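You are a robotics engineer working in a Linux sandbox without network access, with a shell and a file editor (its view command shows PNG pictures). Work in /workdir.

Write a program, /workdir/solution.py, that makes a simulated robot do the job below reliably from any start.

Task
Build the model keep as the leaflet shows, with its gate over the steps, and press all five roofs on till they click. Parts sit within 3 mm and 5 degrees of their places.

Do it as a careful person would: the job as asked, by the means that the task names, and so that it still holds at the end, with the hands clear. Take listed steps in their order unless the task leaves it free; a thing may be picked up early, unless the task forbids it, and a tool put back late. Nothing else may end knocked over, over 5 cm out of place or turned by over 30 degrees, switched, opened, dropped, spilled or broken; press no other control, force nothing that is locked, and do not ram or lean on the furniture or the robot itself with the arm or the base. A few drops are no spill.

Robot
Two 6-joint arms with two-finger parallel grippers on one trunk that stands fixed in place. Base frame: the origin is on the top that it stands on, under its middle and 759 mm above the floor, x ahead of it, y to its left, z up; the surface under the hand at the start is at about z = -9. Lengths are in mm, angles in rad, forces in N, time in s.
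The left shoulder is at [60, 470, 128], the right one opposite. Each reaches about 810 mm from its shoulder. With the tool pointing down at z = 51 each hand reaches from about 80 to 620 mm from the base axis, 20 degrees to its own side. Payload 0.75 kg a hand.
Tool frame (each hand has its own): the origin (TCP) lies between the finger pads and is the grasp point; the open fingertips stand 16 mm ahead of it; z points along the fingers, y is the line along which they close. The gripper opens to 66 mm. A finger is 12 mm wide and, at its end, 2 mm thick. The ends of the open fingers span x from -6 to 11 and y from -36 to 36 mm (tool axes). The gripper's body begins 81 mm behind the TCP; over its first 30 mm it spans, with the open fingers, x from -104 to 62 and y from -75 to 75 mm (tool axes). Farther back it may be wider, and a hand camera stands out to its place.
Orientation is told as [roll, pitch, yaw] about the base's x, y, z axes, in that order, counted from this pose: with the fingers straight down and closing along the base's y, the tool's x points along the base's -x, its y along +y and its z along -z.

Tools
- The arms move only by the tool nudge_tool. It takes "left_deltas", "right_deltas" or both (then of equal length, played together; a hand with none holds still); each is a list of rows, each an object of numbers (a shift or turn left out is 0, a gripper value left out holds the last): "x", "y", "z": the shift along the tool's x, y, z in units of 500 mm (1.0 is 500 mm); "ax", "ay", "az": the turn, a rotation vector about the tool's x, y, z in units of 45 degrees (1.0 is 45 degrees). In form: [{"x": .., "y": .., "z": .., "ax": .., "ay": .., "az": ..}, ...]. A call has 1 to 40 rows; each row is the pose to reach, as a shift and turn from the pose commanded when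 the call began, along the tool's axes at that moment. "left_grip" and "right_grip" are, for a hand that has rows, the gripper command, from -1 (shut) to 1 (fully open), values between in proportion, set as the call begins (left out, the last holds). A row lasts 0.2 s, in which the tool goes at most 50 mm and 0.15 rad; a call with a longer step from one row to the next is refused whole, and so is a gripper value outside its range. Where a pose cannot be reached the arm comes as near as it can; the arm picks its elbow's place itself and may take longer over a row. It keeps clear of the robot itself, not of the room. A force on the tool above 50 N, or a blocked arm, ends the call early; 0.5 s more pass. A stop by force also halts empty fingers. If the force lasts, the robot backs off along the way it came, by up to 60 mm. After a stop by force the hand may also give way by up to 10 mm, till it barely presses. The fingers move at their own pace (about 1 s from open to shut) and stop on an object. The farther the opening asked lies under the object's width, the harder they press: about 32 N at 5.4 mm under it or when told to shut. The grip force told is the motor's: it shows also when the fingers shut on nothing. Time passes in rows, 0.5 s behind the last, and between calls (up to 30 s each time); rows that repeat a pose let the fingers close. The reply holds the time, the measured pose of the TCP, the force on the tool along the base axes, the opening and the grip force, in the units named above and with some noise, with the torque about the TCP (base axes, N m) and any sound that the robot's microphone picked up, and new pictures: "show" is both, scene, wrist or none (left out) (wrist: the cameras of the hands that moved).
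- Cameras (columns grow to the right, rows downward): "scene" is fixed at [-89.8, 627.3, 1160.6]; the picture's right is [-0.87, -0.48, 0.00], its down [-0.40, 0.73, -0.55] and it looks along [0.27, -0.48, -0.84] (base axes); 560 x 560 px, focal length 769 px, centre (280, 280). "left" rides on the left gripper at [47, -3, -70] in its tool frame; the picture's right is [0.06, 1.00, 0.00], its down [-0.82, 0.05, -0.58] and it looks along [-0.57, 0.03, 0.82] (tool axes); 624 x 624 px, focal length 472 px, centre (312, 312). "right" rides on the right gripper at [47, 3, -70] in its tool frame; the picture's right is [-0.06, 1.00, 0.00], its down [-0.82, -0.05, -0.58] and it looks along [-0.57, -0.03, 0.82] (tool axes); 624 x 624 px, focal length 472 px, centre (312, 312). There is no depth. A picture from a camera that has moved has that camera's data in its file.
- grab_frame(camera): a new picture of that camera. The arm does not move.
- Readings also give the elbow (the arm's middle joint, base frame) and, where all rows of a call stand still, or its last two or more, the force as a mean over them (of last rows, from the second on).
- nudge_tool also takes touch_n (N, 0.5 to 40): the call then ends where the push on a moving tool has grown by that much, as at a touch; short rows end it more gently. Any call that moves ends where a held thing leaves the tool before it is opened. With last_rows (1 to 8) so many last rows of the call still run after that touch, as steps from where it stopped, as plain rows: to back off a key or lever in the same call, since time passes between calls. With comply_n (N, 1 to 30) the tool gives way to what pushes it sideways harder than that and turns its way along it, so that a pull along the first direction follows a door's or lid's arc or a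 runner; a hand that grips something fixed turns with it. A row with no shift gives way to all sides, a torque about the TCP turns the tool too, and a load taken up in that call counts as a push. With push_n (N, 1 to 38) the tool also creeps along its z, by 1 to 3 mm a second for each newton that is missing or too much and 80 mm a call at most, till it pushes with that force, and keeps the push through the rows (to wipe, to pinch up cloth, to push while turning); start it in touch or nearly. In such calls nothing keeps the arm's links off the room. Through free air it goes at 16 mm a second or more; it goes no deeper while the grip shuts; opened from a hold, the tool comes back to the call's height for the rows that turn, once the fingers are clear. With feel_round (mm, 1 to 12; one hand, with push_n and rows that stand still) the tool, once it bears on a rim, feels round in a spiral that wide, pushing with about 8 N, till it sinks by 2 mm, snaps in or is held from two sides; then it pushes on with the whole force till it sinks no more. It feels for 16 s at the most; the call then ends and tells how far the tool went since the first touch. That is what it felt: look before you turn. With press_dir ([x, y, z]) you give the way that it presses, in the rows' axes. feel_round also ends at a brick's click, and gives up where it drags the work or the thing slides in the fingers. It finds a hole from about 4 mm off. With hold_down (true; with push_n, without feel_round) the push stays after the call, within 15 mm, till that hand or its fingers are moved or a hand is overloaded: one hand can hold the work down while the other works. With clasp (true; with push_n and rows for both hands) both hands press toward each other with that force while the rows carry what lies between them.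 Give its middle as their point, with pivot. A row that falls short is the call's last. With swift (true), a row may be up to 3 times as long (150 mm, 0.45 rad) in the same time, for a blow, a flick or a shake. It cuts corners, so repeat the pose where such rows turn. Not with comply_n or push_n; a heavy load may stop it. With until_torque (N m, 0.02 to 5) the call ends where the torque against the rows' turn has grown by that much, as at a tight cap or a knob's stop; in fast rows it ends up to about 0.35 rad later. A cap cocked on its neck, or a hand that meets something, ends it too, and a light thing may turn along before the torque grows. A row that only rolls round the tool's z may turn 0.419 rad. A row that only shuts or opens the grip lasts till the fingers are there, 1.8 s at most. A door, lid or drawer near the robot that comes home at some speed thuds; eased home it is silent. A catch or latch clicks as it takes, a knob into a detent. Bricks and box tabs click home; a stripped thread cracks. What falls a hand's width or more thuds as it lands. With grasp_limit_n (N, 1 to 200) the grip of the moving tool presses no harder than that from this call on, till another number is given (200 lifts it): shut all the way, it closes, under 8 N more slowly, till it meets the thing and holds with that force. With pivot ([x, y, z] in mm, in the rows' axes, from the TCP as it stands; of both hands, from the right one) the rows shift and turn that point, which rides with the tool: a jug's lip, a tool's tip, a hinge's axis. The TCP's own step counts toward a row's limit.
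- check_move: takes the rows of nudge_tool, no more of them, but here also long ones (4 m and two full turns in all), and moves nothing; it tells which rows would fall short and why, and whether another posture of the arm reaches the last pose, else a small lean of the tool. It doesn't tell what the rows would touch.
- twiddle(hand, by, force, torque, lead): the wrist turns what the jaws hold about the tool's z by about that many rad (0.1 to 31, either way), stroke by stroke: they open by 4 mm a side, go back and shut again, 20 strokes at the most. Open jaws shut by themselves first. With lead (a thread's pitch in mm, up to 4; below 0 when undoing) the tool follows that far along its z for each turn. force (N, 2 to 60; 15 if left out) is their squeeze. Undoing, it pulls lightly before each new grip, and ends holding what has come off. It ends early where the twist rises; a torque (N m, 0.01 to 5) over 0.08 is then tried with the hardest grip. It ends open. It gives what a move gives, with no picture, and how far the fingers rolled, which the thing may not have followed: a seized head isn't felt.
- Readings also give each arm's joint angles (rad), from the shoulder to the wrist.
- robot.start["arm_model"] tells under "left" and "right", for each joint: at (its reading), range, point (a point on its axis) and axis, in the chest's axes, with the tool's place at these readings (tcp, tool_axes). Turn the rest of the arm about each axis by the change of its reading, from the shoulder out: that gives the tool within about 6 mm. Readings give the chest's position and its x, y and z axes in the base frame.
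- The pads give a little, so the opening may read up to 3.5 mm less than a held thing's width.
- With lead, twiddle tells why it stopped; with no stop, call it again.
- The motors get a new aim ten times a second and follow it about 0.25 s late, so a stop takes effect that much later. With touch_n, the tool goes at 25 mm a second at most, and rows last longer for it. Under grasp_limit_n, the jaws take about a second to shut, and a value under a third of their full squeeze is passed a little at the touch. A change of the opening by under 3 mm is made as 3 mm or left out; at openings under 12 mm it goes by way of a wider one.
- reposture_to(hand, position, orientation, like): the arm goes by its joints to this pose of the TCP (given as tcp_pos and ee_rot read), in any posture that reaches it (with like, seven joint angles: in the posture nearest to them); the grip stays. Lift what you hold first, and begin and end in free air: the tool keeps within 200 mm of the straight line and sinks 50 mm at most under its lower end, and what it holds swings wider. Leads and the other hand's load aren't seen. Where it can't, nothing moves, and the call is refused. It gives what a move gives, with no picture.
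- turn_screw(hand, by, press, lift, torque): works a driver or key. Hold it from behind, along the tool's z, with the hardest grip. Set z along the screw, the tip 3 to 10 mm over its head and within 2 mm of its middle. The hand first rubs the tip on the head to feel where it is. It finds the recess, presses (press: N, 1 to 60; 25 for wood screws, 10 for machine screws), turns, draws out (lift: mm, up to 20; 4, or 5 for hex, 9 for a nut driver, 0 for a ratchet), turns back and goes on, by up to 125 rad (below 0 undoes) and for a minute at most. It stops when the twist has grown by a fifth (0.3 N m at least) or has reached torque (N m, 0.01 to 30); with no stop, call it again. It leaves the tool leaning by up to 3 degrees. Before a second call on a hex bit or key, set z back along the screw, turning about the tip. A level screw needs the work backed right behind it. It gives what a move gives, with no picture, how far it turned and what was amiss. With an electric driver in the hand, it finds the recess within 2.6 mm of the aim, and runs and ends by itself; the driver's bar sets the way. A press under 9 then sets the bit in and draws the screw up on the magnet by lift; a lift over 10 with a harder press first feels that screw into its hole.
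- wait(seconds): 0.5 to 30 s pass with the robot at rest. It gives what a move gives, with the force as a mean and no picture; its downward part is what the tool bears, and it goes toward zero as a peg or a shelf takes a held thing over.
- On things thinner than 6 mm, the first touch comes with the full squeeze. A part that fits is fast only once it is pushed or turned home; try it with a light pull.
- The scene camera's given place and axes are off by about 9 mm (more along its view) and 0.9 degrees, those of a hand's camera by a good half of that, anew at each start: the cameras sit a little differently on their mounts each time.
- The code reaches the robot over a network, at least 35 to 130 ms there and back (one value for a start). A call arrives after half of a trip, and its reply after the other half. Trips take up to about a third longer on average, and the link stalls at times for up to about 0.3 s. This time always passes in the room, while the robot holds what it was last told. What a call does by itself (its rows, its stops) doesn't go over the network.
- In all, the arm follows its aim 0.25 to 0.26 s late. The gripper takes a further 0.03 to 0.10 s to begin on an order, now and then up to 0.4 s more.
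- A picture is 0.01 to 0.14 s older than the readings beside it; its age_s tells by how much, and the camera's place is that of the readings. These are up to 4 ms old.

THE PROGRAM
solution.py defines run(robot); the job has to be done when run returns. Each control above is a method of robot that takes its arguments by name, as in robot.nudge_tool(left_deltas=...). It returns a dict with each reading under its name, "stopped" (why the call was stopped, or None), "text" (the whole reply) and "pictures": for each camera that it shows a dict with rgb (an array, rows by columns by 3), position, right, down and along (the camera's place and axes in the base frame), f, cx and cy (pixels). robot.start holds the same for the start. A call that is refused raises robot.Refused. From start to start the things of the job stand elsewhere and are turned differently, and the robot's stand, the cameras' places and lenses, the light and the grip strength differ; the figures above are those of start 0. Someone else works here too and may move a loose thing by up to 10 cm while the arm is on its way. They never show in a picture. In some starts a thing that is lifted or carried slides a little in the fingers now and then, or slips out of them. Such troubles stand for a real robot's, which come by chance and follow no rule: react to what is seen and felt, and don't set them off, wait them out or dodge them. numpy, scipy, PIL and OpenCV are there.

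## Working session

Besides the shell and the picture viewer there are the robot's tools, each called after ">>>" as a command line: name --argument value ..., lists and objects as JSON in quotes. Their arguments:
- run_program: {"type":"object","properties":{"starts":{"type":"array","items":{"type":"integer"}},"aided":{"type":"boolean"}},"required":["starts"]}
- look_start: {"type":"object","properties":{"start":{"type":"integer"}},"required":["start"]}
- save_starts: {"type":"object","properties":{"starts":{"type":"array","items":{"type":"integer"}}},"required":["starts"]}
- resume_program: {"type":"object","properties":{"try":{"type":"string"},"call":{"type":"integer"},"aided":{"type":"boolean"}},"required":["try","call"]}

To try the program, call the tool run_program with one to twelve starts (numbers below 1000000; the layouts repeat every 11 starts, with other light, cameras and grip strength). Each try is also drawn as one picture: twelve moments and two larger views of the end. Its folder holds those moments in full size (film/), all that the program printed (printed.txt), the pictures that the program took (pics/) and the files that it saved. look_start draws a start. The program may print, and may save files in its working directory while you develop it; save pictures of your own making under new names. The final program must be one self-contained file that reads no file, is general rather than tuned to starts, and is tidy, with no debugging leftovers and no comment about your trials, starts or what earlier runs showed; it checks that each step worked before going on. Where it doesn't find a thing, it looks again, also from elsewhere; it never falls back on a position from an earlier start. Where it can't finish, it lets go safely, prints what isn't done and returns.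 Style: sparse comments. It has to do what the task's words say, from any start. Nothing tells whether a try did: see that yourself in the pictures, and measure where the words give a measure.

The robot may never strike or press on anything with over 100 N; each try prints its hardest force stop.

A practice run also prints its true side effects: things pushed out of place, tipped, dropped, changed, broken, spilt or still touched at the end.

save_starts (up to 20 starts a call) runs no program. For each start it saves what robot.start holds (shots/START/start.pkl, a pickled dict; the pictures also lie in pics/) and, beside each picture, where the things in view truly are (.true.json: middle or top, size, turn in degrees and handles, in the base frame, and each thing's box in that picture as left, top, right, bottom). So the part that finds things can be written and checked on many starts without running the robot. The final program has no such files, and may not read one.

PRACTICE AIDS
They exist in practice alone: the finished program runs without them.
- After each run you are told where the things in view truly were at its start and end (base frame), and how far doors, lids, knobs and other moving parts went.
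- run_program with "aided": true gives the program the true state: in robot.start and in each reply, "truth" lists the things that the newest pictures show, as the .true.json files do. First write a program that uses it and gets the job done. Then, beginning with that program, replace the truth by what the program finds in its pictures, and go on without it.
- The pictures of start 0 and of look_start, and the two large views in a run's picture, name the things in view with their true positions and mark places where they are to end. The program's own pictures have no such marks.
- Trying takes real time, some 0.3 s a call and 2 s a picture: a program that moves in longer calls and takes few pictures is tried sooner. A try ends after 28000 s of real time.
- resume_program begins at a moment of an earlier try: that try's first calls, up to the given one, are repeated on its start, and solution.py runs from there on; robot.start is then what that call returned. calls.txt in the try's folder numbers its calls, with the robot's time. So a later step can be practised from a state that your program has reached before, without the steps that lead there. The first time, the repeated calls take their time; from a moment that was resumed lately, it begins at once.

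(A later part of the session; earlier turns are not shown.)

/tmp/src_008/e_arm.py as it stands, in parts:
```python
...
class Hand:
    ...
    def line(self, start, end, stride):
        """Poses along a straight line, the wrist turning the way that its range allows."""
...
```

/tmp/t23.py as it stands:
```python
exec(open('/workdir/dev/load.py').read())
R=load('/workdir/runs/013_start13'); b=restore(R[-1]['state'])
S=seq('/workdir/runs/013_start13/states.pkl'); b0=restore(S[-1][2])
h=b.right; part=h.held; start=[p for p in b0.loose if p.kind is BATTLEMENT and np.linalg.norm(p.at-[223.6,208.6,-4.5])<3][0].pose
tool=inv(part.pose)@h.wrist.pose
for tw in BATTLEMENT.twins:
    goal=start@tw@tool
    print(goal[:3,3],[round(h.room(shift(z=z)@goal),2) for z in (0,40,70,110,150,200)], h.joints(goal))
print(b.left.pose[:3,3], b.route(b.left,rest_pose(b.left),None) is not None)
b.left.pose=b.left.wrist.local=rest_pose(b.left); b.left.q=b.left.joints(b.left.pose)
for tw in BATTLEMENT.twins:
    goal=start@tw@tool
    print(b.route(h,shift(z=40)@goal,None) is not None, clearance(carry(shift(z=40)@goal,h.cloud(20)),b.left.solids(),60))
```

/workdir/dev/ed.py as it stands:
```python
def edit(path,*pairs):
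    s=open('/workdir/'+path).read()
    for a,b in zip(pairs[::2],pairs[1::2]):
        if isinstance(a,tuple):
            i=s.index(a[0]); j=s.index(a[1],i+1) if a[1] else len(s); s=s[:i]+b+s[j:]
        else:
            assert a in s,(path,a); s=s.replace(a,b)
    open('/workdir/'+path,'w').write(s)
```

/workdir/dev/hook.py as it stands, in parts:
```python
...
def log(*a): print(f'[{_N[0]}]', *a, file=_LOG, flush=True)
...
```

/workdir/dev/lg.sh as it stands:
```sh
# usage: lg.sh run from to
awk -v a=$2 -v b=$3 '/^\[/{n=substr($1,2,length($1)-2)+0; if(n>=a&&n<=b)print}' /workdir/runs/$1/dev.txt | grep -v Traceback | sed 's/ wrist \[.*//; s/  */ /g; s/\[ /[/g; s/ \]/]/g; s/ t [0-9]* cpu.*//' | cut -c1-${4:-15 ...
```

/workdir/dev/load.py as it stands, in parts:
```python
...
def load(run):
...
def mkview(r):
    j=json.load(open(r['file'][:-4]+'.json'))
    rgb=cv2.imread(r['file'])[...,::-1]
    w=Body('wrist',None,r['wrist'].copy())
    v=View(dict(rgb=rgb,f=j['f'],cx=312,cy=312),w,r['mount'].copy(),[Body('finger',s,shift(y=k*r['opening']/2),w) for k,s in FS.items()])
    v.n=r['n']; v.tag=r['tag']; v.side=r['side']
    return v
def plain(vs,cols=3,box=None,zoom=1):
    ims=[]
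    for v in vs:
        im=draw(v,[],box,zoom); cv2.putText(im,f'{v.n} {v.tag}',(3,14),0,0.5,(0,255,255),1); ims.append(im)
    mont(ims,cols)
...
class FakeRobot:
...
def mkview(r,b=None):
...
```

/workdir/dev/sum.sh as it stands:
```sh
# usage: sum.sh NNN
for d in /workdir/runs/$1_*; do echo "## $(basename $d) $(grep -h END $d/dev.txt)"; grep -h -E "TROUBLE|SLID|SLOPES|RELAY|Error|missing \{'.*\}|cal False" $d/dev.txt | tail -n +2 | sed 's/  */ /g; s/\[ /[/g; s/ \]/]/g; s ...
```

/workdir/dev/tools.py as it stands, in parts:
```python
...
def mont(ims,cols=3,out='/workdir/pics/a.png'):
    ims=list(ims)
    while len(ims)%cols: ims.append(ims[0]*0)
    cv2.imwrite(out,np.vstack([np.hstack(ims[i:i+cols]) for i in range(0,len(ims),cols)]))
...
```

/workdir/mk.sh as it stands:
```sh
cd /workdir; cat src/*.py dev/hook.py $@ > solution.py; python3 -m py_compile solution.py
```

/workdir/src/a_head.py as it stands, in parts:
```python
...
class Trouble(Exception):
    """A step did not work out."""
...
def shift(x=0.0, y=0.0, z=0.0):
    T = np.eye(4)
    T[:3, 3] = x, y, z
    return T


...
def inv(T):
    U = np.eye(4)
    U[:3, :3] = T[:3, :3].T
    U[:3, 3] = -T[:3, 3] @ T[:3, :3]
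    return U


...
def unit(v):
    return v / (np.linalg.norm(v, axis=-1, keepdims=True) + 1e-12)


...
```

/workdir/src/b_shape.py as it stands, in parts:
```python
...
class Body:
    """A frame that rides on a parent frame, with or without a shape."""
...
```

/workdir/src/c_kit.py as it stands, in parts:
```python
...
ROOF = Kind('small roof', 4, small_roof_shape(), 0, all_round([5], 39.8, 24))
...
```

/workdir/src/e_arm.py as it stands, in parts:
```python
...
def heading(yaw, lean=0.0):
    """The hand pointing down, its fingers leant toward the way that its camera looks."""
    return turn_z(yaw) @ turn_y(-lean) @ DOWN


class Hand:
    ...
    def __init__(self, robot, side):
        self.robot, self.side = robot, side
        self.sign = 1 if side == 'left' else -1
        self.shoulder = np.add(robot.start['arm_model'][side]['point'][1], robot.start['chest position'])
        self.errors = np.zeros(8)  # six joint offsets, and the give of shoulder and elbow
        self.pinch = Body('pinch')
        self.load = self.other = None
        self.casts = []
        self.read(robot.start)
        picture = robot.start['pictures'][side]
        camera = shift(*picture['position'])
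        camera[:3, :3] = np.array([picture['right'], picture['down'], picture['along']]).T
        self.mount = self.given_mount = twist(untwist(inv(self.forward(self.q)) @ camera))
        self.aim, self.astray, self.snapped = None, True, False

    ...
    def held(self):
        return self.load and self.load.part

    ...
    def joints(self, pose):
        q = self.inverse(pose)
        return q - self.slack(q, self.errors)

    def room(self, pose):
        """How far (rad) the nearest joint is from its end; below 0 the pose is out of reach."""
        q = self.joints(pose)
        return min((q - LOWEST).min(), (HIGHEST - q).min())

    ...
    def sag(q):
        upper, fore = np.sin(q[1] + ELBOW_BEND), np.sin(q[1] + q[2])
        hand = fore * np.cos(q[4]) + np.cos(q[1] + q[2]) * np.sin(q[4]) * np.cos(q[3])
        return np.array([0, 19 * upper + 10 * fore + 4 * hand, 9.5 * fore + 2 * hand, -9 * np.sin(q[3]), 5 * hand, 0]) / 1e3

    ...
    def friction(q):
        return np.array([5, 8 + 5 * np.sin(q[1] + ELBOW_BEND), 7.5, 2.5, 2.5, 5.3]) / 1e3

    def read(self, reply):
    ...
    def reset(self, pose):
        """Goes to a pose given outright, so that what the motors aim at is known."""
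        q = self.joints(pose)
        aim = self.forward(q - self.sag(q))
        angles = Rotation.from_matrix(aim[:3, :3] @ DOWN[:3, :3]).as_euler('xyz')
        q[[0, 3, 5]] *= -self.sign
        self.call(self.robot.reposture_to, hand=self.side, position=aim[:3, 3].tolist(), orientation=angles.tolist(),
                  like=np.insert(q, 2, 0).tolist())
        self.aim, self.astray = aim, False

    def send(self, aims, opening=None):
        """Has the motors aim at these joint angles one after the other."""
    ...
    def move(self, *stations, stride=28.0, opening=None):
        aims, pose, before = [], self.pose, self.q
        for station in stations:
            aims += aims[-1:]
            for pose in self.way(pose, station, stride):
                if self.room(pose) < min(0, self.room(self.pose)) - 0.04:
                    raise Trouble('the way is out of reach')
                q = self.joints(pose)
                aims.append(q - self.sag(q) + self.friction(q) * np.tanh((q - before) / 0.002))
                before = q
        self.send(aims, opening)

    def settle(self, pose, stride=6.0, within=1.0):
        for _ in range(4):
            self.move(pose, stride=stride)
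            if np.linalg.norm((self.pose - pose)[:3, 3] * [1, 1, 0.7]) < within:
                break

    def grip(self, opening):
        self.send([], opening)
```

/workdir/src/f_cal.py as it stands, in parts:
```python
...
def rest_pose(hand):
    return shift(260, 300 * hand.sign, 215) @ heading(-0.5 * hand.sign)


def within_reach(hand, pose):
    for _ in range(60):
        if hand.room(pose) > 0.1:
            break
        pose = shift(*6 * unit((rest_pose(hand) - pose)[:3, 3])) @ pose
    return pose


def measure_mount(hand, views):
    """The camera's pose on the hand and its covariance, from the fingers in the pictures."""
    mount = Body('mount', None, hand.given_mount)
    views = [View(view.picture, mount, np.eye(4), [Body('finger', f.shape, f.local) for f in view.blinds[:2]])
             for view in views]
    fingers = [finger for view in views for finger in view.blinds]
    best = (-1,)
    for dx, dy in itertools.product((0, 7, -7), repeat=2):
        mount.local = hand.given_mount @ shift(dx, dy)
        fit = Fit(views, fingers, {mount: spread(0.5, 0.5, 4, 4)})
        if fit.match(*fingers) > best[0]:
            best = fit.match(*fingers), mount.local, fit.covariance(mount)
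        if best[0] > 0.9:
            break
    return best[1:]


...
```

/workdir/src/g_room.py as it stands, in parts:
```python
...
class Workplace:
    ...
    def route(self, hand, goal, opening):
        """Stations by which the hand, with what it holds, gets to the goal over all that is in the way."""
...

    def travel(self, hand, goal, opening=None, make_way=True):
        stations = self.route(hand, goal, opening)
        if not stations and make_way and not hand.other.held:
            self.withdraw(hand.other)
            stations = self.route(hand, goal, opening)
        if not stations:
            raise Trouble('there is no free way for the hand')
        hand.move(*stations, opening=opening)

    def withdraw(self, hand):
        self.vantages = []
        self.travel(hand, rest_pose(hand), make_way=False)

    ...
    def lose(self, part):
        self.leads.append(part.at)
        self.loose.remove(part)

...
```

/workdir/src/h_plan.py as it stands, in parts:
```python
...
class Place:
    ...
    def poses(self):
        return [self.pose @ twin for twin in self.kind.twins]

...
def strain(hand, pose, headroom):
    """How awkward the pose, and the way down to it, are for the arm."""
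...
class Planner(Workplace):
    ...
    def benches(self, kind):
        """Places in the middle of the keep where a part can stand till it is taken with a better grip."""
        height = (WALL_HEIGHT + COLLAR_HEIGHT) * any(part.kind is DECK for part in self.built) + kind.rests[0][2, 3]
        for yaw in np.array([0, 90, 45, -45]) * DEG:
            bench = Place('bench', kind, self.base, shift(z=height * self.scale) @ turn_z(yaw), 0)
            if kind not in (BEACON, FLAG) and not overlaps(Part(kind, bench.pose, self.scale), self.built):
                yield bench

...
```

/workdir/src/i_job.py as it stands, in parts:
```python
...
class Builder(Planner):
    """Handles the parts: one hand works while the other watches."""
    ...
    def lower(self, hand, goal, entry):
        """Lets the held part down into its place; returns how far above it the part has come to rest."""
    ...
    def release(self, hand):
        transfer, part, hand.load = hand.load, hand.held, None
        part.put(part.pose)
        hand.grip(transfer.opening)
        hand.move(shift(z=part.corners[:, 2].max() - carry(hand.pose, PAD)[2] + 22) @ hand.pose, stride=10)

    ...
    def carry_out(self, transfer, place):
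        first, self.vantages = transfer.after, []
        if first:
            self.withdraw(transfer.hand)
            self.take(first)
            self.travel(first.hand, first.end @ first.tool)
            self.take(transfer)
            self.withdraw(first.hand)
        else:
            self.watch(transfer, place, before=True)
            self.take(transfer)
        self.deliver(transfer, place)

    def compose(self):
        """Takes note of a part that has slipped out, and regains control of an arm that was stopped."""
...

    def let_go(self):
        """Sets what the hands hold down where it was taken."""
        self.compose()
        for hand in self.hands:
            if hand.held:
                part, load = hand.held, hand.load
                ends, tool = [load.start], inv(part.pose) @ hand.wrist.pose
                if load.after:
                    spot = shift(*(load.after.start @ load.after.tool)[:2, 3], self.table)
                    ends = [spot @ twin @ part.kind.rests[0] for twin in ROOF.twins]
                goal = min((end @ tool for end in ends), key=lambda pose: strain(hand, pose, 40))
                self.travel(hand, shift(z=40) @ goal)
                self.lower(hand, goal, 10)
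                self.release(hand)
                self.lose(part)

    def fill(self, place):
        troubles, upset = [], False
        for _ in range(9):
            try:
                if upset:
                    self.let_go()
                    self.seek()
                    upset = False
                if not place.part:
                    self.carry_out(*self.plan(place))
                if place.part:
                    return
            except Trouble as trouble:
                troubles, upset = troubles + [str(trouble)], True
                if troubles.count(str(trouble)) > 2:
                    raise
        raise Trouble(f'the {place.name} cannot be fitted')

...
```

```bash
cd /workdir && cat > /tmp/e1.py <<'E'
exec(open('/workdir/dev/ed.py').read())
edit('src/e_arm.py',
"        self.pinch = Body('pinch')\n", "        self.trim = np.zeros(6)  # added to the motors' aim where the joints have fallen short\n        self.pinch = Body('pinch')\n",
"        self.aim, self.astray = aim, False\n", "        self.aim, self.astray, self.trim = aim, False, np.zeros(6)\n",
"aims.append(q - self.sag(q) + self.friction(q)", "aims.append(q + self.trim - self.sag(q) + self.friction(q)",
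("    def settle(", "    def grip("), '''    def settle(self, pose, within=1.0):
        for attempt in range(7):
            self.move(pose, stride=6)
            if np.linalg.norm((self.pose - pose)[:3, 3] * [1, 1, 0.6]) < within + 0.1 * max(attempt - 2, 0):
                break
            self.trim = np.clip(self.trim + (0.6 if attempt else 0.2) * (self.joints(pose) - self.q), -0.014, 0.014)

''')
edit('src/f_cal.py', "shift(260, 300 * hand.sign, 215) @ heading(-0.5 * hand.sign)", "shift(290, 410 * hand.sign, 215) @ heading(-0.4 * hand.sign)",
("def within_reach(", "def measure_mount("), '''def within_reach(hand, pose):
    for _ in range(60):
        if hand.room(pose) > 0.1:
            break
        pose = shift(*6 * unit([260, 300 * hand.sign, 215] - pose[:3, 3])) @ pose
    return pose


''')
edit('src/g_room.py',
"        hand.move(*stations, opening=opening)\n", '''        drifted, hand.trim = np.abs(hand.trim).max() > 0.01, np.zeros(6)
        hand.move(*stations, opening=opening)
        if drifted:
            hand.reset(hand.pose)
''')
edit('src/i_job.py',
"            self.withdraw(first.hand)\n", "            self.withdraw(first.hand)\n            for hand in self.hands:\n                hand.reset(hand.pose)\n",
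("    def let_go(", "    def fill("), '''    def set_down(self, hand):
        """Puts what the hand holds back where it was found, or else in the middle of the keep."""
        part, origin = hand.held, hand.load.after or hand.load
        tool, spot = inv(part.pose) @ hand.wrist.pose, shift(*(origin.start @ origin.tool)[:2, 3], self.table)
        back = [spot @ twin @ part.kind.rests[0] for twin in ROOF.twins] if hand.load.after else [origin.start]
        for ends in [back] + [bench.poses() for bench in self.benches(part.kind)]:
            goal = min((end @ tool for end in ends), key=lambda pose: strain(hand, pose, 40))
            if self.clear_way(hand, shift(z=40) @ goal):
                self.travel(hand, shift(z=40) @ goal)
                self.lower(hand, goal, 10)
                self.release(hand)
                return self.lose(part)
        raise Trouble(f'there is nowhere to put the {part.name}')

    def let_go(self):
        self.compose()
        for hand in self.hands:
            if hand.held:
                self.set_down(hand)

''')
edit('src/g_room.py',
("    def travel(", "        drifted,"), '''    def clear_way(self, hand, goal, opening=None):
        """The route, for which the other hand makes way if need be."""
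        stations = self.route(hand, goal, opening)
        if stations or hand.other.held:
            return stations
        self.withdraw(hand.other)
        return self.route(hand, goal, opening)

    def travel(self, hand, goal, opening=None, make_way=True):
        stations = (self.clear_way if make_way else self.route)(hand, goal, opening)
        if not stations:
            raise Trouble('there is no free way for the hand')
''')
E
python3 /tmp/e1.py && python3 /tmp/t23.py | tail -2; cat dev/drop.py
```

```text
True 60
False -3.54892454447494

def _run(robot):
    b = Builder(robot); rng = np.random.default_rng(int(robot.start['left_tcp_pos'][0] * 10))
    for h in b.hands: h.reset(rest_pose(h))
    calibrate(b.hands, b.base); b.survey()
    for kind in (BATTLEMENT, WALL, TOWER, BATTLEMENT, GATE, TOWER, ROOF, FLAG, BEACON, ROOF, BIG_ROOF, DECK):
        try:
            P = [p for p in b.loose if p.kind is kind]; p = P[rng.integers(len(P))]; _TAG[0] = 'pick'
            t = b.plan([p], [p.pose], 70); b.take(t); h = t.hand
            h.move(shift(z=rng.uniform(50, 90)) @ h.pose)
            d = (b.base.at - p.at) * [1, 1, 0]; f = rng.uniform(0.0, 0.6)
            tilt = turn_x(rng.uniform(-.6, .6)) @ turn_y(rng.uniform(-.4, .4)) if kind in (ROOF, BIG_ROOF, BATTLEMENT) else np.eye(4)
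            h.move(within_reach(h, shift(*d * f) @ h.pose @ tilt)); c = p.at.copy()
            h.held = None; b.loose.remove(p)
            h.move(within_reach(h, shift(*d * .15) @ h.pose), opening=66, stride=15)
            _TAG[0] = f'drop {kind.name} {c[0]:.0f} {c[1]:.0f}'; log(_TAG[0])
            b.circle(np.r_[c[:2], b.floor + 20], 255)
        except Exception as e:
            log('EXC', repr(e))
            for h in b.hands:
                if h.held: b.loose.remove(h.held); h.held = None
                if h.astray: h.move(within_reach(h, shift(z=40) @ h.pose)); h.reset(h.pose)
```

View /workdir/start0/pics/000_scene.png

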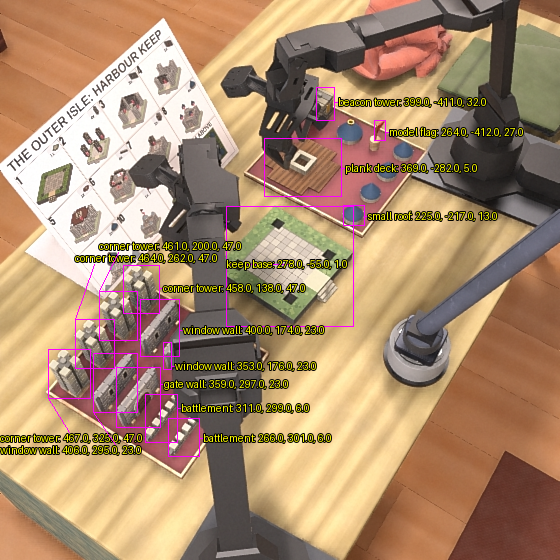

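```bash
cd /workdir && cat > /tmp/t24.py <<'E'
exec(open('/workdir/dev/load.py').read())
ims=[]
for k in range(11):
    s=pickle.load(open(f'/workdir/shots/{k}/start.pkl','rb')); p=s['pictures']['scene']; im=np.ascontiguousarray(p['rgb'][...,::-1])
    for y in (410,-410):
        c=[np.array([p['right'],p['down'],p['along']])@(np.array([290,y,z])-p['position']) for z in (0,200)]
        u=[tuple((v[:2]/v[2]*p['f']+280).astype(int).tolist()) for v in c]; cv2.line(im,u[0],u[1],(0,255,0),3)
    ims.append(cv2.resize(im,(330,330),interpolation=cv2.INTER_AREA))
mont(ims,4)
E
python3 /tmp/t24.py
```

```text
(no output)
```

View /workdir/pics/a.png

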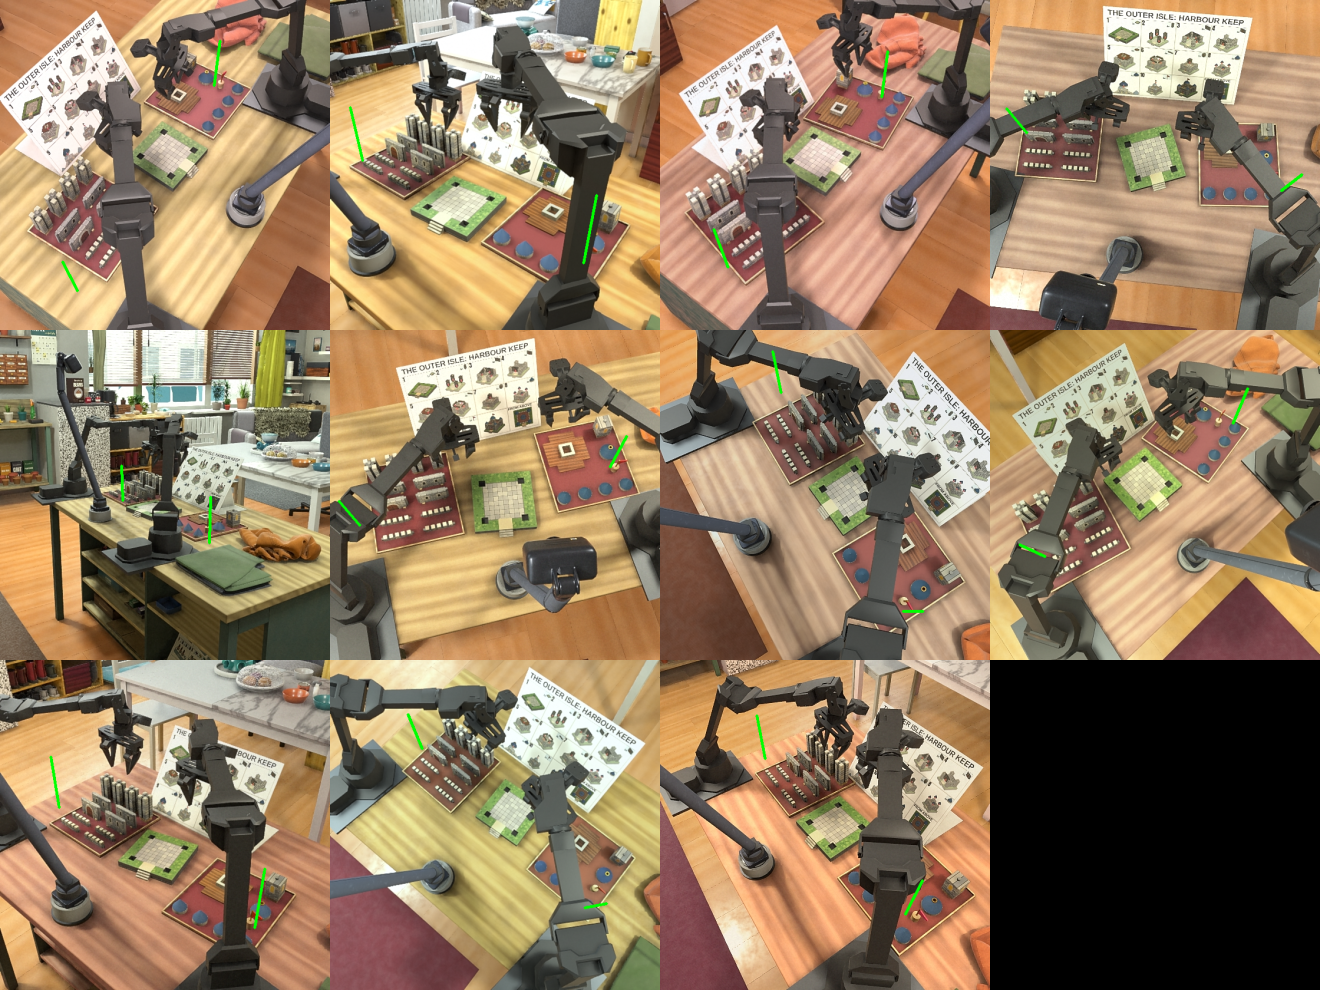

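```bash
cd /workdir && grep -h -E "STOP|left the tool" runs/0{09,10,11,12,13}*/dev.txt | grep -v TEXT | sed 's/  */ /g' | cut -c1-190; cat > dev/drop.py <<'E'

_rng = None; _drops = set(); _skip = set()
_build = Builder.build
def _dbuild(s):
    global _rng
    _rng = np.random.default_rng(int(s.left.robot.start['left_tcp_pos'][0] * 10) + int(s.left.robot.start['pictures']['left']['f'] * 100))
    names = [p.name for p in s.places]
    for group, chance in ((names[:4], .6), (names[4:8], .5), (names[8:9], .3), (names[9:13], .6), (names[13:14], .5), (names[14:18], .7), (names[18:19], .5), (names[19:], .6)):
        if _rng.random() < chance: _drops.add(str(_rng.choice(group)))
    _skip.update([str(_rng.choice(names[14:18])), 'big roof']); log('DROPS', _drops, _skip)
    _build(s)
Builder.build = _dbuild
_travel = Builder.travel
def _dtravel(s, hand, goal, *a, **k):
    if hand.held and _TAG[0] in _drops:
        _drops.discard(_TAG[0]); st = [hand.pose] + s.clear_way(hand, goal)
        way = [p for a_, b_ in zip(st, st[1:]) for p in hand.way(a_, b_, 28)]
        i = int(_rng.uniform(0.1, 0.8) * len(way)); aims = [hand.joints(p) - hand.sag(hand.joints(p)) for p in way]
        hand.send(aims[:i + 1]); log('INJECT', hand.held.name, hand.held.at)
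        hand.send(aims[i + 1:i + 3], opening=hand.opening + 9); hand.grip(0); hand.astray = True
        raise Trouble('injected drop')
    _travel(s, hand, goal, *a, **k)
Builder.travel = _dtravel
_press = Builder.press
def _dpress(s, hand, goal, give):
    if _TAG[0] in _skip and give < 3: return
    _press(s, hand, goal, give)
Builder.press = _dpress
E
sh mk.sh dev/drop.py; python3 -c "
exec(open('/workdir/dev/load.py').read())
b=Builder(FakeRobot())
for h in b.hands: print(h.room(rest_pose(h)),h.joints(rest_pose(h)),h.room(shift(z=75)@rest_pose(h)))"
```

```text
[149] TROUBLE travel stopped in row 4 (left hand): the held thing left the tool; the commanded pose is now the measured one
[195] STOP time 322.8 {'left': (array([373.6, 176.9, 85.6]), [371.3, 177.6, 192.9], 'window wall')}
[195] TROUBLE travel stopped in row 5 (left hand): the held thing left the tool; the commanded pose is now the measured one
[442] STOP time 683.8 {'right': (array([ 214.2, -360.6, 49. ]), [221.6, -157.6, 146.6], 'small roof')}
[442] TROUBLE travel stopped in row 9 (right hand): the held thing left the tool; the commanded pose is now the measured one
[255] STOP time 467.4 {'left': (array([352.8, 315.7, 85.3]), [368.8, 159.6, 178.8], 'gate wall')}
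[255] TROUBLE travel stopped in row 11 (left hand): the held thing left the tool; the commanded pose is now the measured one
[283] STOP time 531.9 {'left': (array([403.1, 194.8, 56.8]), [399.0, 194.6, 188.8], 'gate wall')}
[283] TROUBLE travel stopped in row 6 (left hand): the held thing left the tool; the commanded pose is now the measured one
0.6115195036630647 [-0.25 -0.4   2.01  0.    1.53  0.15] 0.3640215285196875
0.6115546993946983 [ 0.26 -0.4   2.01  0.    1.53 -0.14] 0.36405235260488666
```

```bash
cd /workdir && sed -i 's/uniform(0.1, 0.8)/uniform(0.1, 0.65)/' dev/drop.py && sh mk.sh dev/drop.py
```

```text
(no output)
```

>>> run_program --starts '[2,7,5,9]' --aided true

```text
start 2: the program ran to its end; ended at 2029 s after 973 calls; force stops 0; side effects: none; picture: runs/014_start2/film.png
truly, at the start (base frame, mm): keep base middle [303.0, -37.0, 2.0], turned -91.0 degrees; corner tower middle [477.0, 324.0, 53.0], turned -103.0 degrees; corner tower middle [461.0, 256.0, 53.0], turned -103.0 degrees; corner tower middle [445.0, 189.0, 53.0], turned -103.0 degrees; corner tower middle [429.0, 121.0, 53.0], turned -103.0 degrees; gate wall middle [353.0, 316.0, 26.0], turned -103.0 degrees; battlement middle [302.0, 328.0, 7.0], turned -103.0 degrees; window wall middle [322.0, 185.0, 26.0], turned -103.0 degrees; battlement middle [271.0, 197.0, 7.0], turned -103.0 degrees; window wall middle [404.0, 304.0, 26.0], turned -103.0 degrees; battlement middle [253.0, 340.0, 7.0], turned -103.0 degrees; window wall middle [373.0, 173.0, 26.0], turned -103.0 degrees; battlement middle [222.0, 209.0, 7.0], turned -103.0 degrees; plank deck middle [380.0, -262.0, 6.0], turned -84.0 degrees; beacon tower middle [442.0, -396.0, 36.0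], turned -84.0 degrees; model flag middle [295.0, -427.0, 31.0], turned -84.0 degrees
truly, at the end (base frame, mm): keep base middle [313.0, -31.0, 2.0], turned -92.0 degrees; corner tower middle [386.0, -99.0, 56.0], turned -91.0 degrees; corner tower middle [259.0, 36.0, 56.0], turned 178.0 degrees; corner tower middle [390.0, 32.0, 56.0], turned -92.0 degrees; corner tower middle [255.0, -95.0, 56.0], turned -92.0 degrees; gate wall middle [257.0, -29.0, 44.0], turned -92.0 degrees; battlement middle [325.0, 34.0, 92.0], turned -2.0 degrees; battlement middle [388.0, -33.0, 92.0], turned -92.0 degrees; window wall middle [325.0, 34.0, 44.0], turned -2.0 degrees; battlement middle [258.0, -30.0, 92.0], turned -92.0 degrees; battlement middle [321.0, -96.0, 92.0], turned 178.0 degrees; plank deck middle [323.0, -31.0, 85.0], turned -92.0 degrees; beacon tower middle [324.0, -31.0, 124.0], turned 88.0 degrees; model flag middle [324.0, -47.0, 209.0], turned -91.0 degrees; small roof middle [259.0, 36.0, 126.0], turned -70.0 degrees; small roof middle [390.0, 32.0, 126.0], turned -98.0 degrees
The keep is built.
built 20

start 7: the program ran to its end; ended at 524 s after 209 calls; force stops 0; side effects: none; picture: runs/014_start7/film.png
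truly, at the start (base frame, mm): keep base middle [297.0, -16.0, 2.0], turned -85.0 degrees; corner tower middle [431.0, 360.0, 53.0], turned -97.0 degrees; corner tower middle [422.0, 292.0, 53.0], turned -97.0 degrees; corner tower middle [414.0, 223.0, 53.0], turned -97.0 degrees; corner tower middle [405.0, 155.0, 53.0], turned -97.0 degrees; gate wall middle [309.0, 339.0, 26.0], turned -97.0 degrees; battlement middle [257.0, 346.0, 7.0], turned -97.0 degrees; window wall middle [292.0, 206.0, 26.0], turned -97.0 degrees; battlement middle [240.0, 213.0, 7.0], turned -97.0 degrees; window wall middle [361.0, 332.0, 26.0], turned -97.0 degrees; battlement middle [208.0, 352.0, 7.0], turned -97.0 degrees; window wall middle [344.0, 200.0, 26.0], turned -97.0 degrees; battlement middle [190.0, 219.0, 7.0], turned -97.0 degrees; plank deck middle [395.0, -233.0, 6.0], turned -73.0 degrees; model flag middle [342.0, -410.0, 31.0], turned -73.0 degrees; small roof middle [221.0, -226.0, 16.0], turned -73.0 degrees
truly, at the end (base frame, mm): keep base middle [297.0, -18.0, 2.0], turned -85.0 degrees; corner tower middle [377.0, -76.0, 57.0], turned -85.0 degrees; corner tower middle [412.0, 105.0, 19.0], turned 89.0 degrees; corner tower middle [366.0, 53.0, 57.0], turned -85.0 degrees; corner tower middle [248.0, -87.0, 57.0], turned -86.0 degrees; gate wall middle [309.0, 339.0, 26.0], turned -97.0 degrees; battlement middle [257.0, 346.0, 7.0], turned -97.0 degrees; window wall middle [273.0, 210.0, 15.0], turned -97.0 degrees; battlement middle [239.0, 213.0, 7.0], turned -97.0 degrees; window wall middle [361.0, 333.0, 26.0], turned -97.0 degrees; battlement middle [207.0, 352.0, 7.0], turned -97.0 degrees; window wall middle [325.0, 210.0, 14.0], turned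 -97.0 degrees; battlement middle [190.0, 220.0, 7.0], turned -97.0 degrees; plank deck middle [395.0, -233.0, 6.0], turned -73.0 degrees; beacon tower middle [480.0, -353.0, 37.0], turned -73.0 degrees; model flag middle [342.0, -410.0, 31.0], turned -73.0 degrees
Stopped: no corner tower can be brought there.
Not done: front left tower, right window wall, back window wall, left window wall, front gate wall, deck, right battlement, back battlement, left battlement, front battlement, beacon tower, front left roof, back left roof, front right roof, back right roof, big roof, flag
built 3

start 5: the program ran to its end; ended at 960 s after 556 calls; force stops 0; side effects: none; picture: runs/014_start5/film.png
truly, at the start (base frame, mm): keep base middle [240.0, -32.0, 3.0], turned -100.0 degrees; corner tower middle [435.0, 337.0, 52.0], turned -92.0 degrees; corner tower middle [433.0, 271.0, 52.0], turned -92.0 degrees; corner tower middle [431.0, 204.0, 52.0], turned -92.0 degrees; corner tower middle [430.0, 138.0, 52.0], turned -92.0 degrees; gate wall middle [320.0, 305.0, 26.0], turned -92.0 degrees; battlement middle [270.0, 306.0, 8.0], turned -92.0 degrees; window wall middle [317.0, 176.0, 26.0], turned -92.0 degrees; battlement middle [266.0, 177.0, 8.0], turned -92.0 degrees; window wall middle [370.0, 303.0, 26.0], turned -92.0 degrees; battlement middle [221.0, 307.0, 8.0], turned -92.0 degrees; window wall middle [367.0, 175.0, 26.0], turned -92.0 degrees; battlement middle [218.0, 179.0, 8.0], turned -92.0 degrees; plank deck middle [368.0, -283.0, 7.0], turned -91.0 degrees; beacon tower middle [410.0, -418.0, 36.0], turned -91.0 degrees; model flag middle [267.0, -429.0, 31.0], turned -91.0 degrees
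truly, at the end (base frame, mm): keep base middle [240.0, -33.0, 3.0], turned -99.0 degrees; corner tower middle [301.0, -106.0, 55.0], turned -100.0 degrees; corner tower middle [198.0, 37.0, 55.0], turned 171.0 degrees; corner tower middle [321.0, 17.0, 55.0], turned -99.0 degrees; corner tower middle [177.0, -86.0, 55.0], turned -99.0 degrees; gate wall middle [187.0, -24.0, 43.0], turned -99.0 degrees; battlement middle [188.0, -24.0, 90.0], turned -99.0 degrees; battlement middle [311.0, -45.0, 90.0], turned -99.0 degrees; window wall middle [260.0, 27.0, 43.0], turned -9.0 degrees; battlement middle [260.0, 27.0, 90.0], turned -9.0 degrees; battlement middle [239.0, -96.0, 90.0], turned 170.0 degrees; plank deck middle [248.0, -34.0, 83.0], turned -99.0 degrees; beacon tower middle [248.0, -34.0, 120.0], turned -9.0 degrees; model flag middle [267.0, -429.0, 31.0], turned -91.0 degrees; small roof middle [321.0, 17.0, 122.0], turned -66.0 degrees; small roof middle [198.0, 37.0, 122.0], turned -72.0 degrees
Stopped: a pose was out of reach.
Not done: back right roof, big roof, flag
built 17

start 9: the program ran to its end; ended at 2352 s after 903 calls; force stops 0; side effects: none; picture: runs/014_start9/film.png
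truly, at the start (base frame, mm): keep base middle [326.0, -7.0, 2.0], turned -81.0 degrees; corner tower middle [396.0, 374.0, 48.0], turned -86.0 degrees; corner tower middle [401.0, 313.0, 48.0], turned -86.0 degrees; corner tower middle [406.0, 252.0, 48.0], turned -86.0 degrees; corner tower middle [410.0, 190.0, 48.0], turned -86.0 degrees; gate wall middle [293.0, 334.0, 24.0], turned -86.0 degrees; battlement middle [247.0, 330.0, 7.0], turned -86.0 degrees; window wall middle [303.0, 215.0, 24.0], turned -86.0 degrees; battlement middle [256.0, 211.0, 7.0], turned -86.0 degrees; window wall middle [340.0, 337.0, 24.0], turned -86.0 degrees; battlement middle [202.0, 327.0, 7.0], turned -86.0 degrees; window wall middle [349.0, 218.0, 24.0], turned -86.0 degrees; battlement middle [211.0, 208.0, 7.0], turned -86.0 degrees; plank deck middle [420.0, -251.0, 6.0], turned -85.0 degrees; beacon tower middle [471.0, -371.0, 33.0], turned -85.0 degrees; model flag middle [340.0, -396.0, 28.0], turned -85.0 degrees
truly, at the end (base frame, mm): keep base middle [327.0, -9.0, 2.0], turned -80.0 degrees; corner tower middle [268.0, 40.0, 51.0], turned -171.0 degrees; corner tower middle [383.0, 59.0, 51.0], turned -80.0 degrees; corner tower middle [288.0, -74.0, 51.0], turned -80.0 degrees; corner tower middle [402.0, -55.0, 51.0], turned -80.0 degrees; gate wall middle [278.0, -17.0, 40.0], turned -80.0 degrees; battlement middle [325.0, 49.0, 83.0], turned 9.0 degrees; window wall middle [326.0, 50.0, 40.0], turned 9.0 degrees; battlement middle [345.0, -65.0, 83.0], turned -171.0 degrees; window wall middle [345.0, -65.0, 40.0], turned -171.0 degrees; battlement middle [392.0, 2.0, 83.0], turned -81.0 degrees; battlement middle [311.0, 113.0, -2.0], turned -174.0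 degrees; plank deck middle [336.0, -8.0, 76.0], turned -81.0 degrees; beacon tower middle [471.0, -371.0, 33.0], turned -85.0 degrees; model flag middle [340.0, -396.0, 28.0], turned -85.0 degrees; small roof middle [269.0, -213.0, 14.0], turned -85.0 degrees
Stopped: the fingers missed the battlement.
Not done: front battlement, beacon tower, front left roof, back left roof, front right roof, back right roof, big roof, flag
built 12
```

```bash
cd /workdir && sed -i 's/TROUBLE|SLID/TROUBLE|INJECT|SLID/' dev/sum.sh && sh dev/sum.sh 014 100
```

```text
## 014_start2 [973] END built 20 t 2470 cpu 604
[97] INJECT corner tower [372.2 17.4 59.5]
[99] TROUBLE seat injected drop
[108] TROUBLE travel there is no free way for the hand
[300] INJECT gate wall [355.1 101.1 133.6]
[302] TROUBLE seat injected drop
[321] missing {'gate wall': 1} clutter 11079 cpu 135
[334] missing {'gate wall': 1} clutter 12779 cpu 154
[346] missing {'gate wall': 1} clutter 12857 cpu 170
[360] missing {'gate wall': 1} clutter 13549 cpu 193
[373] missing {'gate wall': 1} clutter 14182 cpu 211
[386] RELAY left [0. 33.3 30.5] [80.9 46.7 46.7 -13.8 37.4 30.5] meet [22.9 34.3 -28.4 263.4 -24.1 1
[434] INJECT plank deck [376.3 -163.9 146.]
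[436] TROUBLE seat injected drop
[456] missing {'plank deck': 1} clutter 14657 cpu 255
[493] TROUBLE seat the plank deck does not go in
[541] TROUBLE seat the battlement does not go in
[547] SLID battlement [13.6 -0.2 -0.2 0.1 2.5 2.] L0.76
[565] INJECT battlement [351.3 82.1 126.9]
[567] TROUBLE seat injected drop
[661] INJECT beacon tower [441.2 -183.7 127.1]
[663] TROUBLE seat injected drop
[736] INJECT small roof [217.8 -296.8 96.8]
[738] TROUBLE seat injected drop
[817] SLID small roof [0.1 -3. 0. 7. -0.2 5.6] L0.72
[826] SLOPES
[860] INJECT flag [401.9 -239.1 150.1]
[862] TROUBLE seat injected drop
[881] missing {'flag': 1} clutter 15441 cpu 412
[894] missing {'flag': 1} clutter 16336 cpu 464
[908] missing {'flag': 1} clutter 16391 cpu 513
[921] missing {'flag': 1} clutter 15989 cpu 555
[934] RELAY right [0. 0. 24.4] [-127.3 0. 127.3 14. -0. 27.7] meet [5.5 -39.5 -57.6 252.8 49.7 272.6
## 014_start5 [556] END built 17 t 1157 cpu 145
[141] SLID corner tower [0.2 0.1 0.3 -0.3 0.5 -3.4] L0.82
[287] TROUBLE seat the plank deck does not go in
[293] TROUBLE measure_held the plank deck is not to be seen in the hand
[299] SLID plank deck [0.8 14.3 -0.6 -3.2 0.2 0.7] L0.81
[451] TROUBLE take the small roof is not where it was
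[493] INJECT small roof [240.3 -258.4 82.1]
[495] TROUBLE seat injected drop
[535] TROUBLE travel a pose was out of reach
[542] TROUBLE travel a pose was out of reach
[549] TROUBLE travel a pose was out of reach
## 014_start7 [209] END built 3 t 783 cpu 308
[140] INJECT corner tower [357.9 159.3 95.4]
[142] TROUBLE seat injected drop
[162] missing {'corner tower': 1, 'window wall': 1} clutter 10179 cpu 164
[175] missing {'corner tower': 1, 'window wall': 1} clutter 13427 cpu 205
[188] missing {'corner tower': 1} clutter 13475 cpu 281
[201] TROUBLE plan no corner tower can be brought there
[203] TROUBLE plan no corner tower can be brought there
[205] TROUBLE plan no corner tower can be brought there
## 014_start9 [903] END built 12 t 3094 cpu 1268
[64] missing {'corner tower': 4, 'window wall': 3, 'gate wall': 1, 'battlement': 4} clutter 6252 cpu
[77] missing {'corner tower': 2, 'window wall': 2, 'gate wall': 1, 'battlement': 4} clutter 6971 cpu
[90] missing {'window wall': 1, 'gate wall': 1, 'battlement': 4} clutter 7007 cpu 366
[103] missing {'gate wall': 1, 'battlement': 2} clutter 7651 cpu 438
[116] missing {'gate wall': 1, 'battlement': 2} clutter 9514 cpu 488
[129] missing {'gate wall': 1, 'battlement': 2} clutter 10657 cpu 526
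[142] missing {'gate wall': 1, 'battlement': 2} clutter 10688 cpu 551
[155] missing {'gate wall': 1, 'battlement': 2} clutter 11356 cpu 593
[168] missing {'gate wall': 1, 'battlement': 2} clutter 11583 cpu 632
[181] missing {'gate wall': 1, 'battlement': 2} clutter 11690 cpu 672
[194] missing {'gate wall': 1, 'battlement': 2} clutter 11971 cpu 711
[216] TROUBLE seat the corner tower does not go in
[326] SLID window wall [0.9 -0. -0.5 -1.1 2.1 3.2] L0.83
[396] TROUBLE plan no gate wall is to be found
[411] missing {'gate wall': 1, 'battlement': 2} clutter 12651 cpu 767
[424] missing {'gate wall': 1, 'battlement': 2} clutter 14572 cpu 805
[437] missing {'gate wall': 1, 'battlement': 2} clutter 14527 cpu 849
[469] TROUBLE seat the gate wall does not go in
[499] INJECT plank deck [418.8 -212.7 112.7]
[501] TROUBLE seat injected drop
[553] INJECT battlement [275.2 116.6 105.8]
[555] TROUBLE seat injected drop
[579] TROUBLE take the battlement is not where it was
[669] RELAY left [0. -33.4 10.2] [-75.7 58.1 -58.1 -14.4 -33.9 10.2] meet [69.7 20.5 -143.5 330.7 -5
[682] TROUBLE take the fingers missed the battlement
[697] RELAY left [0. -33.4 10.2] [-75.7 58.1 -58.1 -14.4 -33.9 10.2] meet [69.7 20.5 -143.5 330.7 -5
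[711] TROUBLE take the fingers missed the battlement
[726] missing {'battlement': 1} clutter 14094 cpu 1022
[739] missing {'battlement': 1} clutter 14001 cpu 1037
[752] missing {'battlement': 1} clutter 14013 cpu 1057
[765] missing {'battlement': 1} clutter 14162 cpu 1077
[777] missing {'battlement': 1} clutter 14173 cpu 1096
[790] missing {'battlement': 1} clutter 13942 cpu 1116
[803] missing {'battlement': 1} clutter 14266 cpu 1137
[816] missing {'battlement': 1} clutter 14863 cpu 1160
[829] missing {'battlement': 1} clutter 14941 cpu 1180
[842] missing {'battlement': 1} clutter 15069 cpu 1201
[842] TROUBLE plan no battlement is to be found
[857] missing {'battlement': 1} clutter 15373 cpu 1223
[870] missing {'battlement': 1} clutter 15432 cpu 1242
[883] RELAY left [0. -33.4 10.2] [-80.9 46.7 -46.7 -13.8 -37.6 10.2] meet [62.1 31.8 -143.5 330.7 -5
[898] TROUBLE take the fingers missed the battlement
```

```bash
cd /workdir && sh dev/lg.sh 014_start9 0 120 330 | grep -v -E "found$|SCAN"; cat > /tmp/t25.py <<'E'
exec(open('/workdir/dev/load.py').read())
R=load('/workdir/runs/014_start9')
vs=[mkview(r) for r in R if 43<r['n']<52][:2]+[mkview(R[1]),mkview(R[10])]
print([v.cast for v in vs])
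plain(vs,4,zoom=0.7)
E
python3 /tmp/t25.py
```

```text
[0] DROPS {'right battlement', 'deck', 'front right roof', 'beacon tower', 'big roof'} {'big roof', 'front right roof'}
[1] reset left [0. 0.4 -0. -2. -1.3 -0.3]
[2] reset right [-0. 0.1 -0. -1.8 0.9 -0.9]
[40] cal True [5.6 2.7 3. 5.1 9.7 3.8 5.5 3.5 6.8 7.3 3.3 6.8 8.1 6.6 4.4 4.8 5.3 3.3] [331. -5.9 12.7] 9.5 0.9832
[52] missing {'corner tower': 4, 'window wall': 3, 'gate wall': 1, 'battlement': 4, 'plank deck': 1, 'beacon tower': 1, 'big roof': 1, 'small roof': 4, 'flag': 1} clutter 1915 cpu 49
[64] found small roof [274.0, -277.0, -3.0] 0 t0 L0.93; plank deck [420.0, -251.0, -4.0] 5 t0 L0.90; small roof [279.0, -340.0, -3.0] 0 t0 L0.93; flag [340.0, -382.0, -2.0] 5 t3 L0.92; beacon tower [473.0, -371.0, 6.0] 5 t1 L0.86; big roof [398.0, -378.0, -4.0] -0 t0 L0.93; small roof [268.0, -213.0, -3.0] -0 t0 L0.91; small roo
[64] missing {'corner tower': 4, 'window wall': 3, 'gate wall': 1, 'battlement': 4} clutter 6252 cpu 89
[77] found corner tower [408.0, 188.0, 9.0] 5 t0 L0.88; window wall [347.0, 215.0, -3.0] -175 t1 L0.91; corner tower [403.0, 249.0, 9.0] -86 t1 L0.85;
[77] missing {'corner tower': 2, 'window wall': 2, 'gate wall': 1, 'battlement': 4} clutter 6971 cpu 220
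[90] found corner tower [396.0, 372.0, 9.0] 94 t0 L0.85; corner tower [401.0, 311.0, 9.0] -176 t0 L0.86;
[90] found window wall [340.0, 335.0, -3.0] 5 t0 L0.90;
[90] missing {'window wall': 1, 'gate wall': 1, 'battlement': 4} clutter 7007 cpu 366
[103] found window wall [300.0, 215.0, -3.0] 5 t1 L0.91;
[103] found battlement [254.0, 212.0, -2.0] 5 t0 L0.85; battlement [209.0, 208.0, -2.0] 5 t1 L0.83;
[103] missing {'gate wall': 1, 'battlement': 2} clutter 7651 cpu 438
[116] missing {'gate wall': 1, 'battlement': 2} clutter 9514 cpu 488
[array([ 0.02, -0.15]), array([ 0.02, -0.15]), array([ 0.03, -0.15]), array([ 0.04, -0.05])]
```

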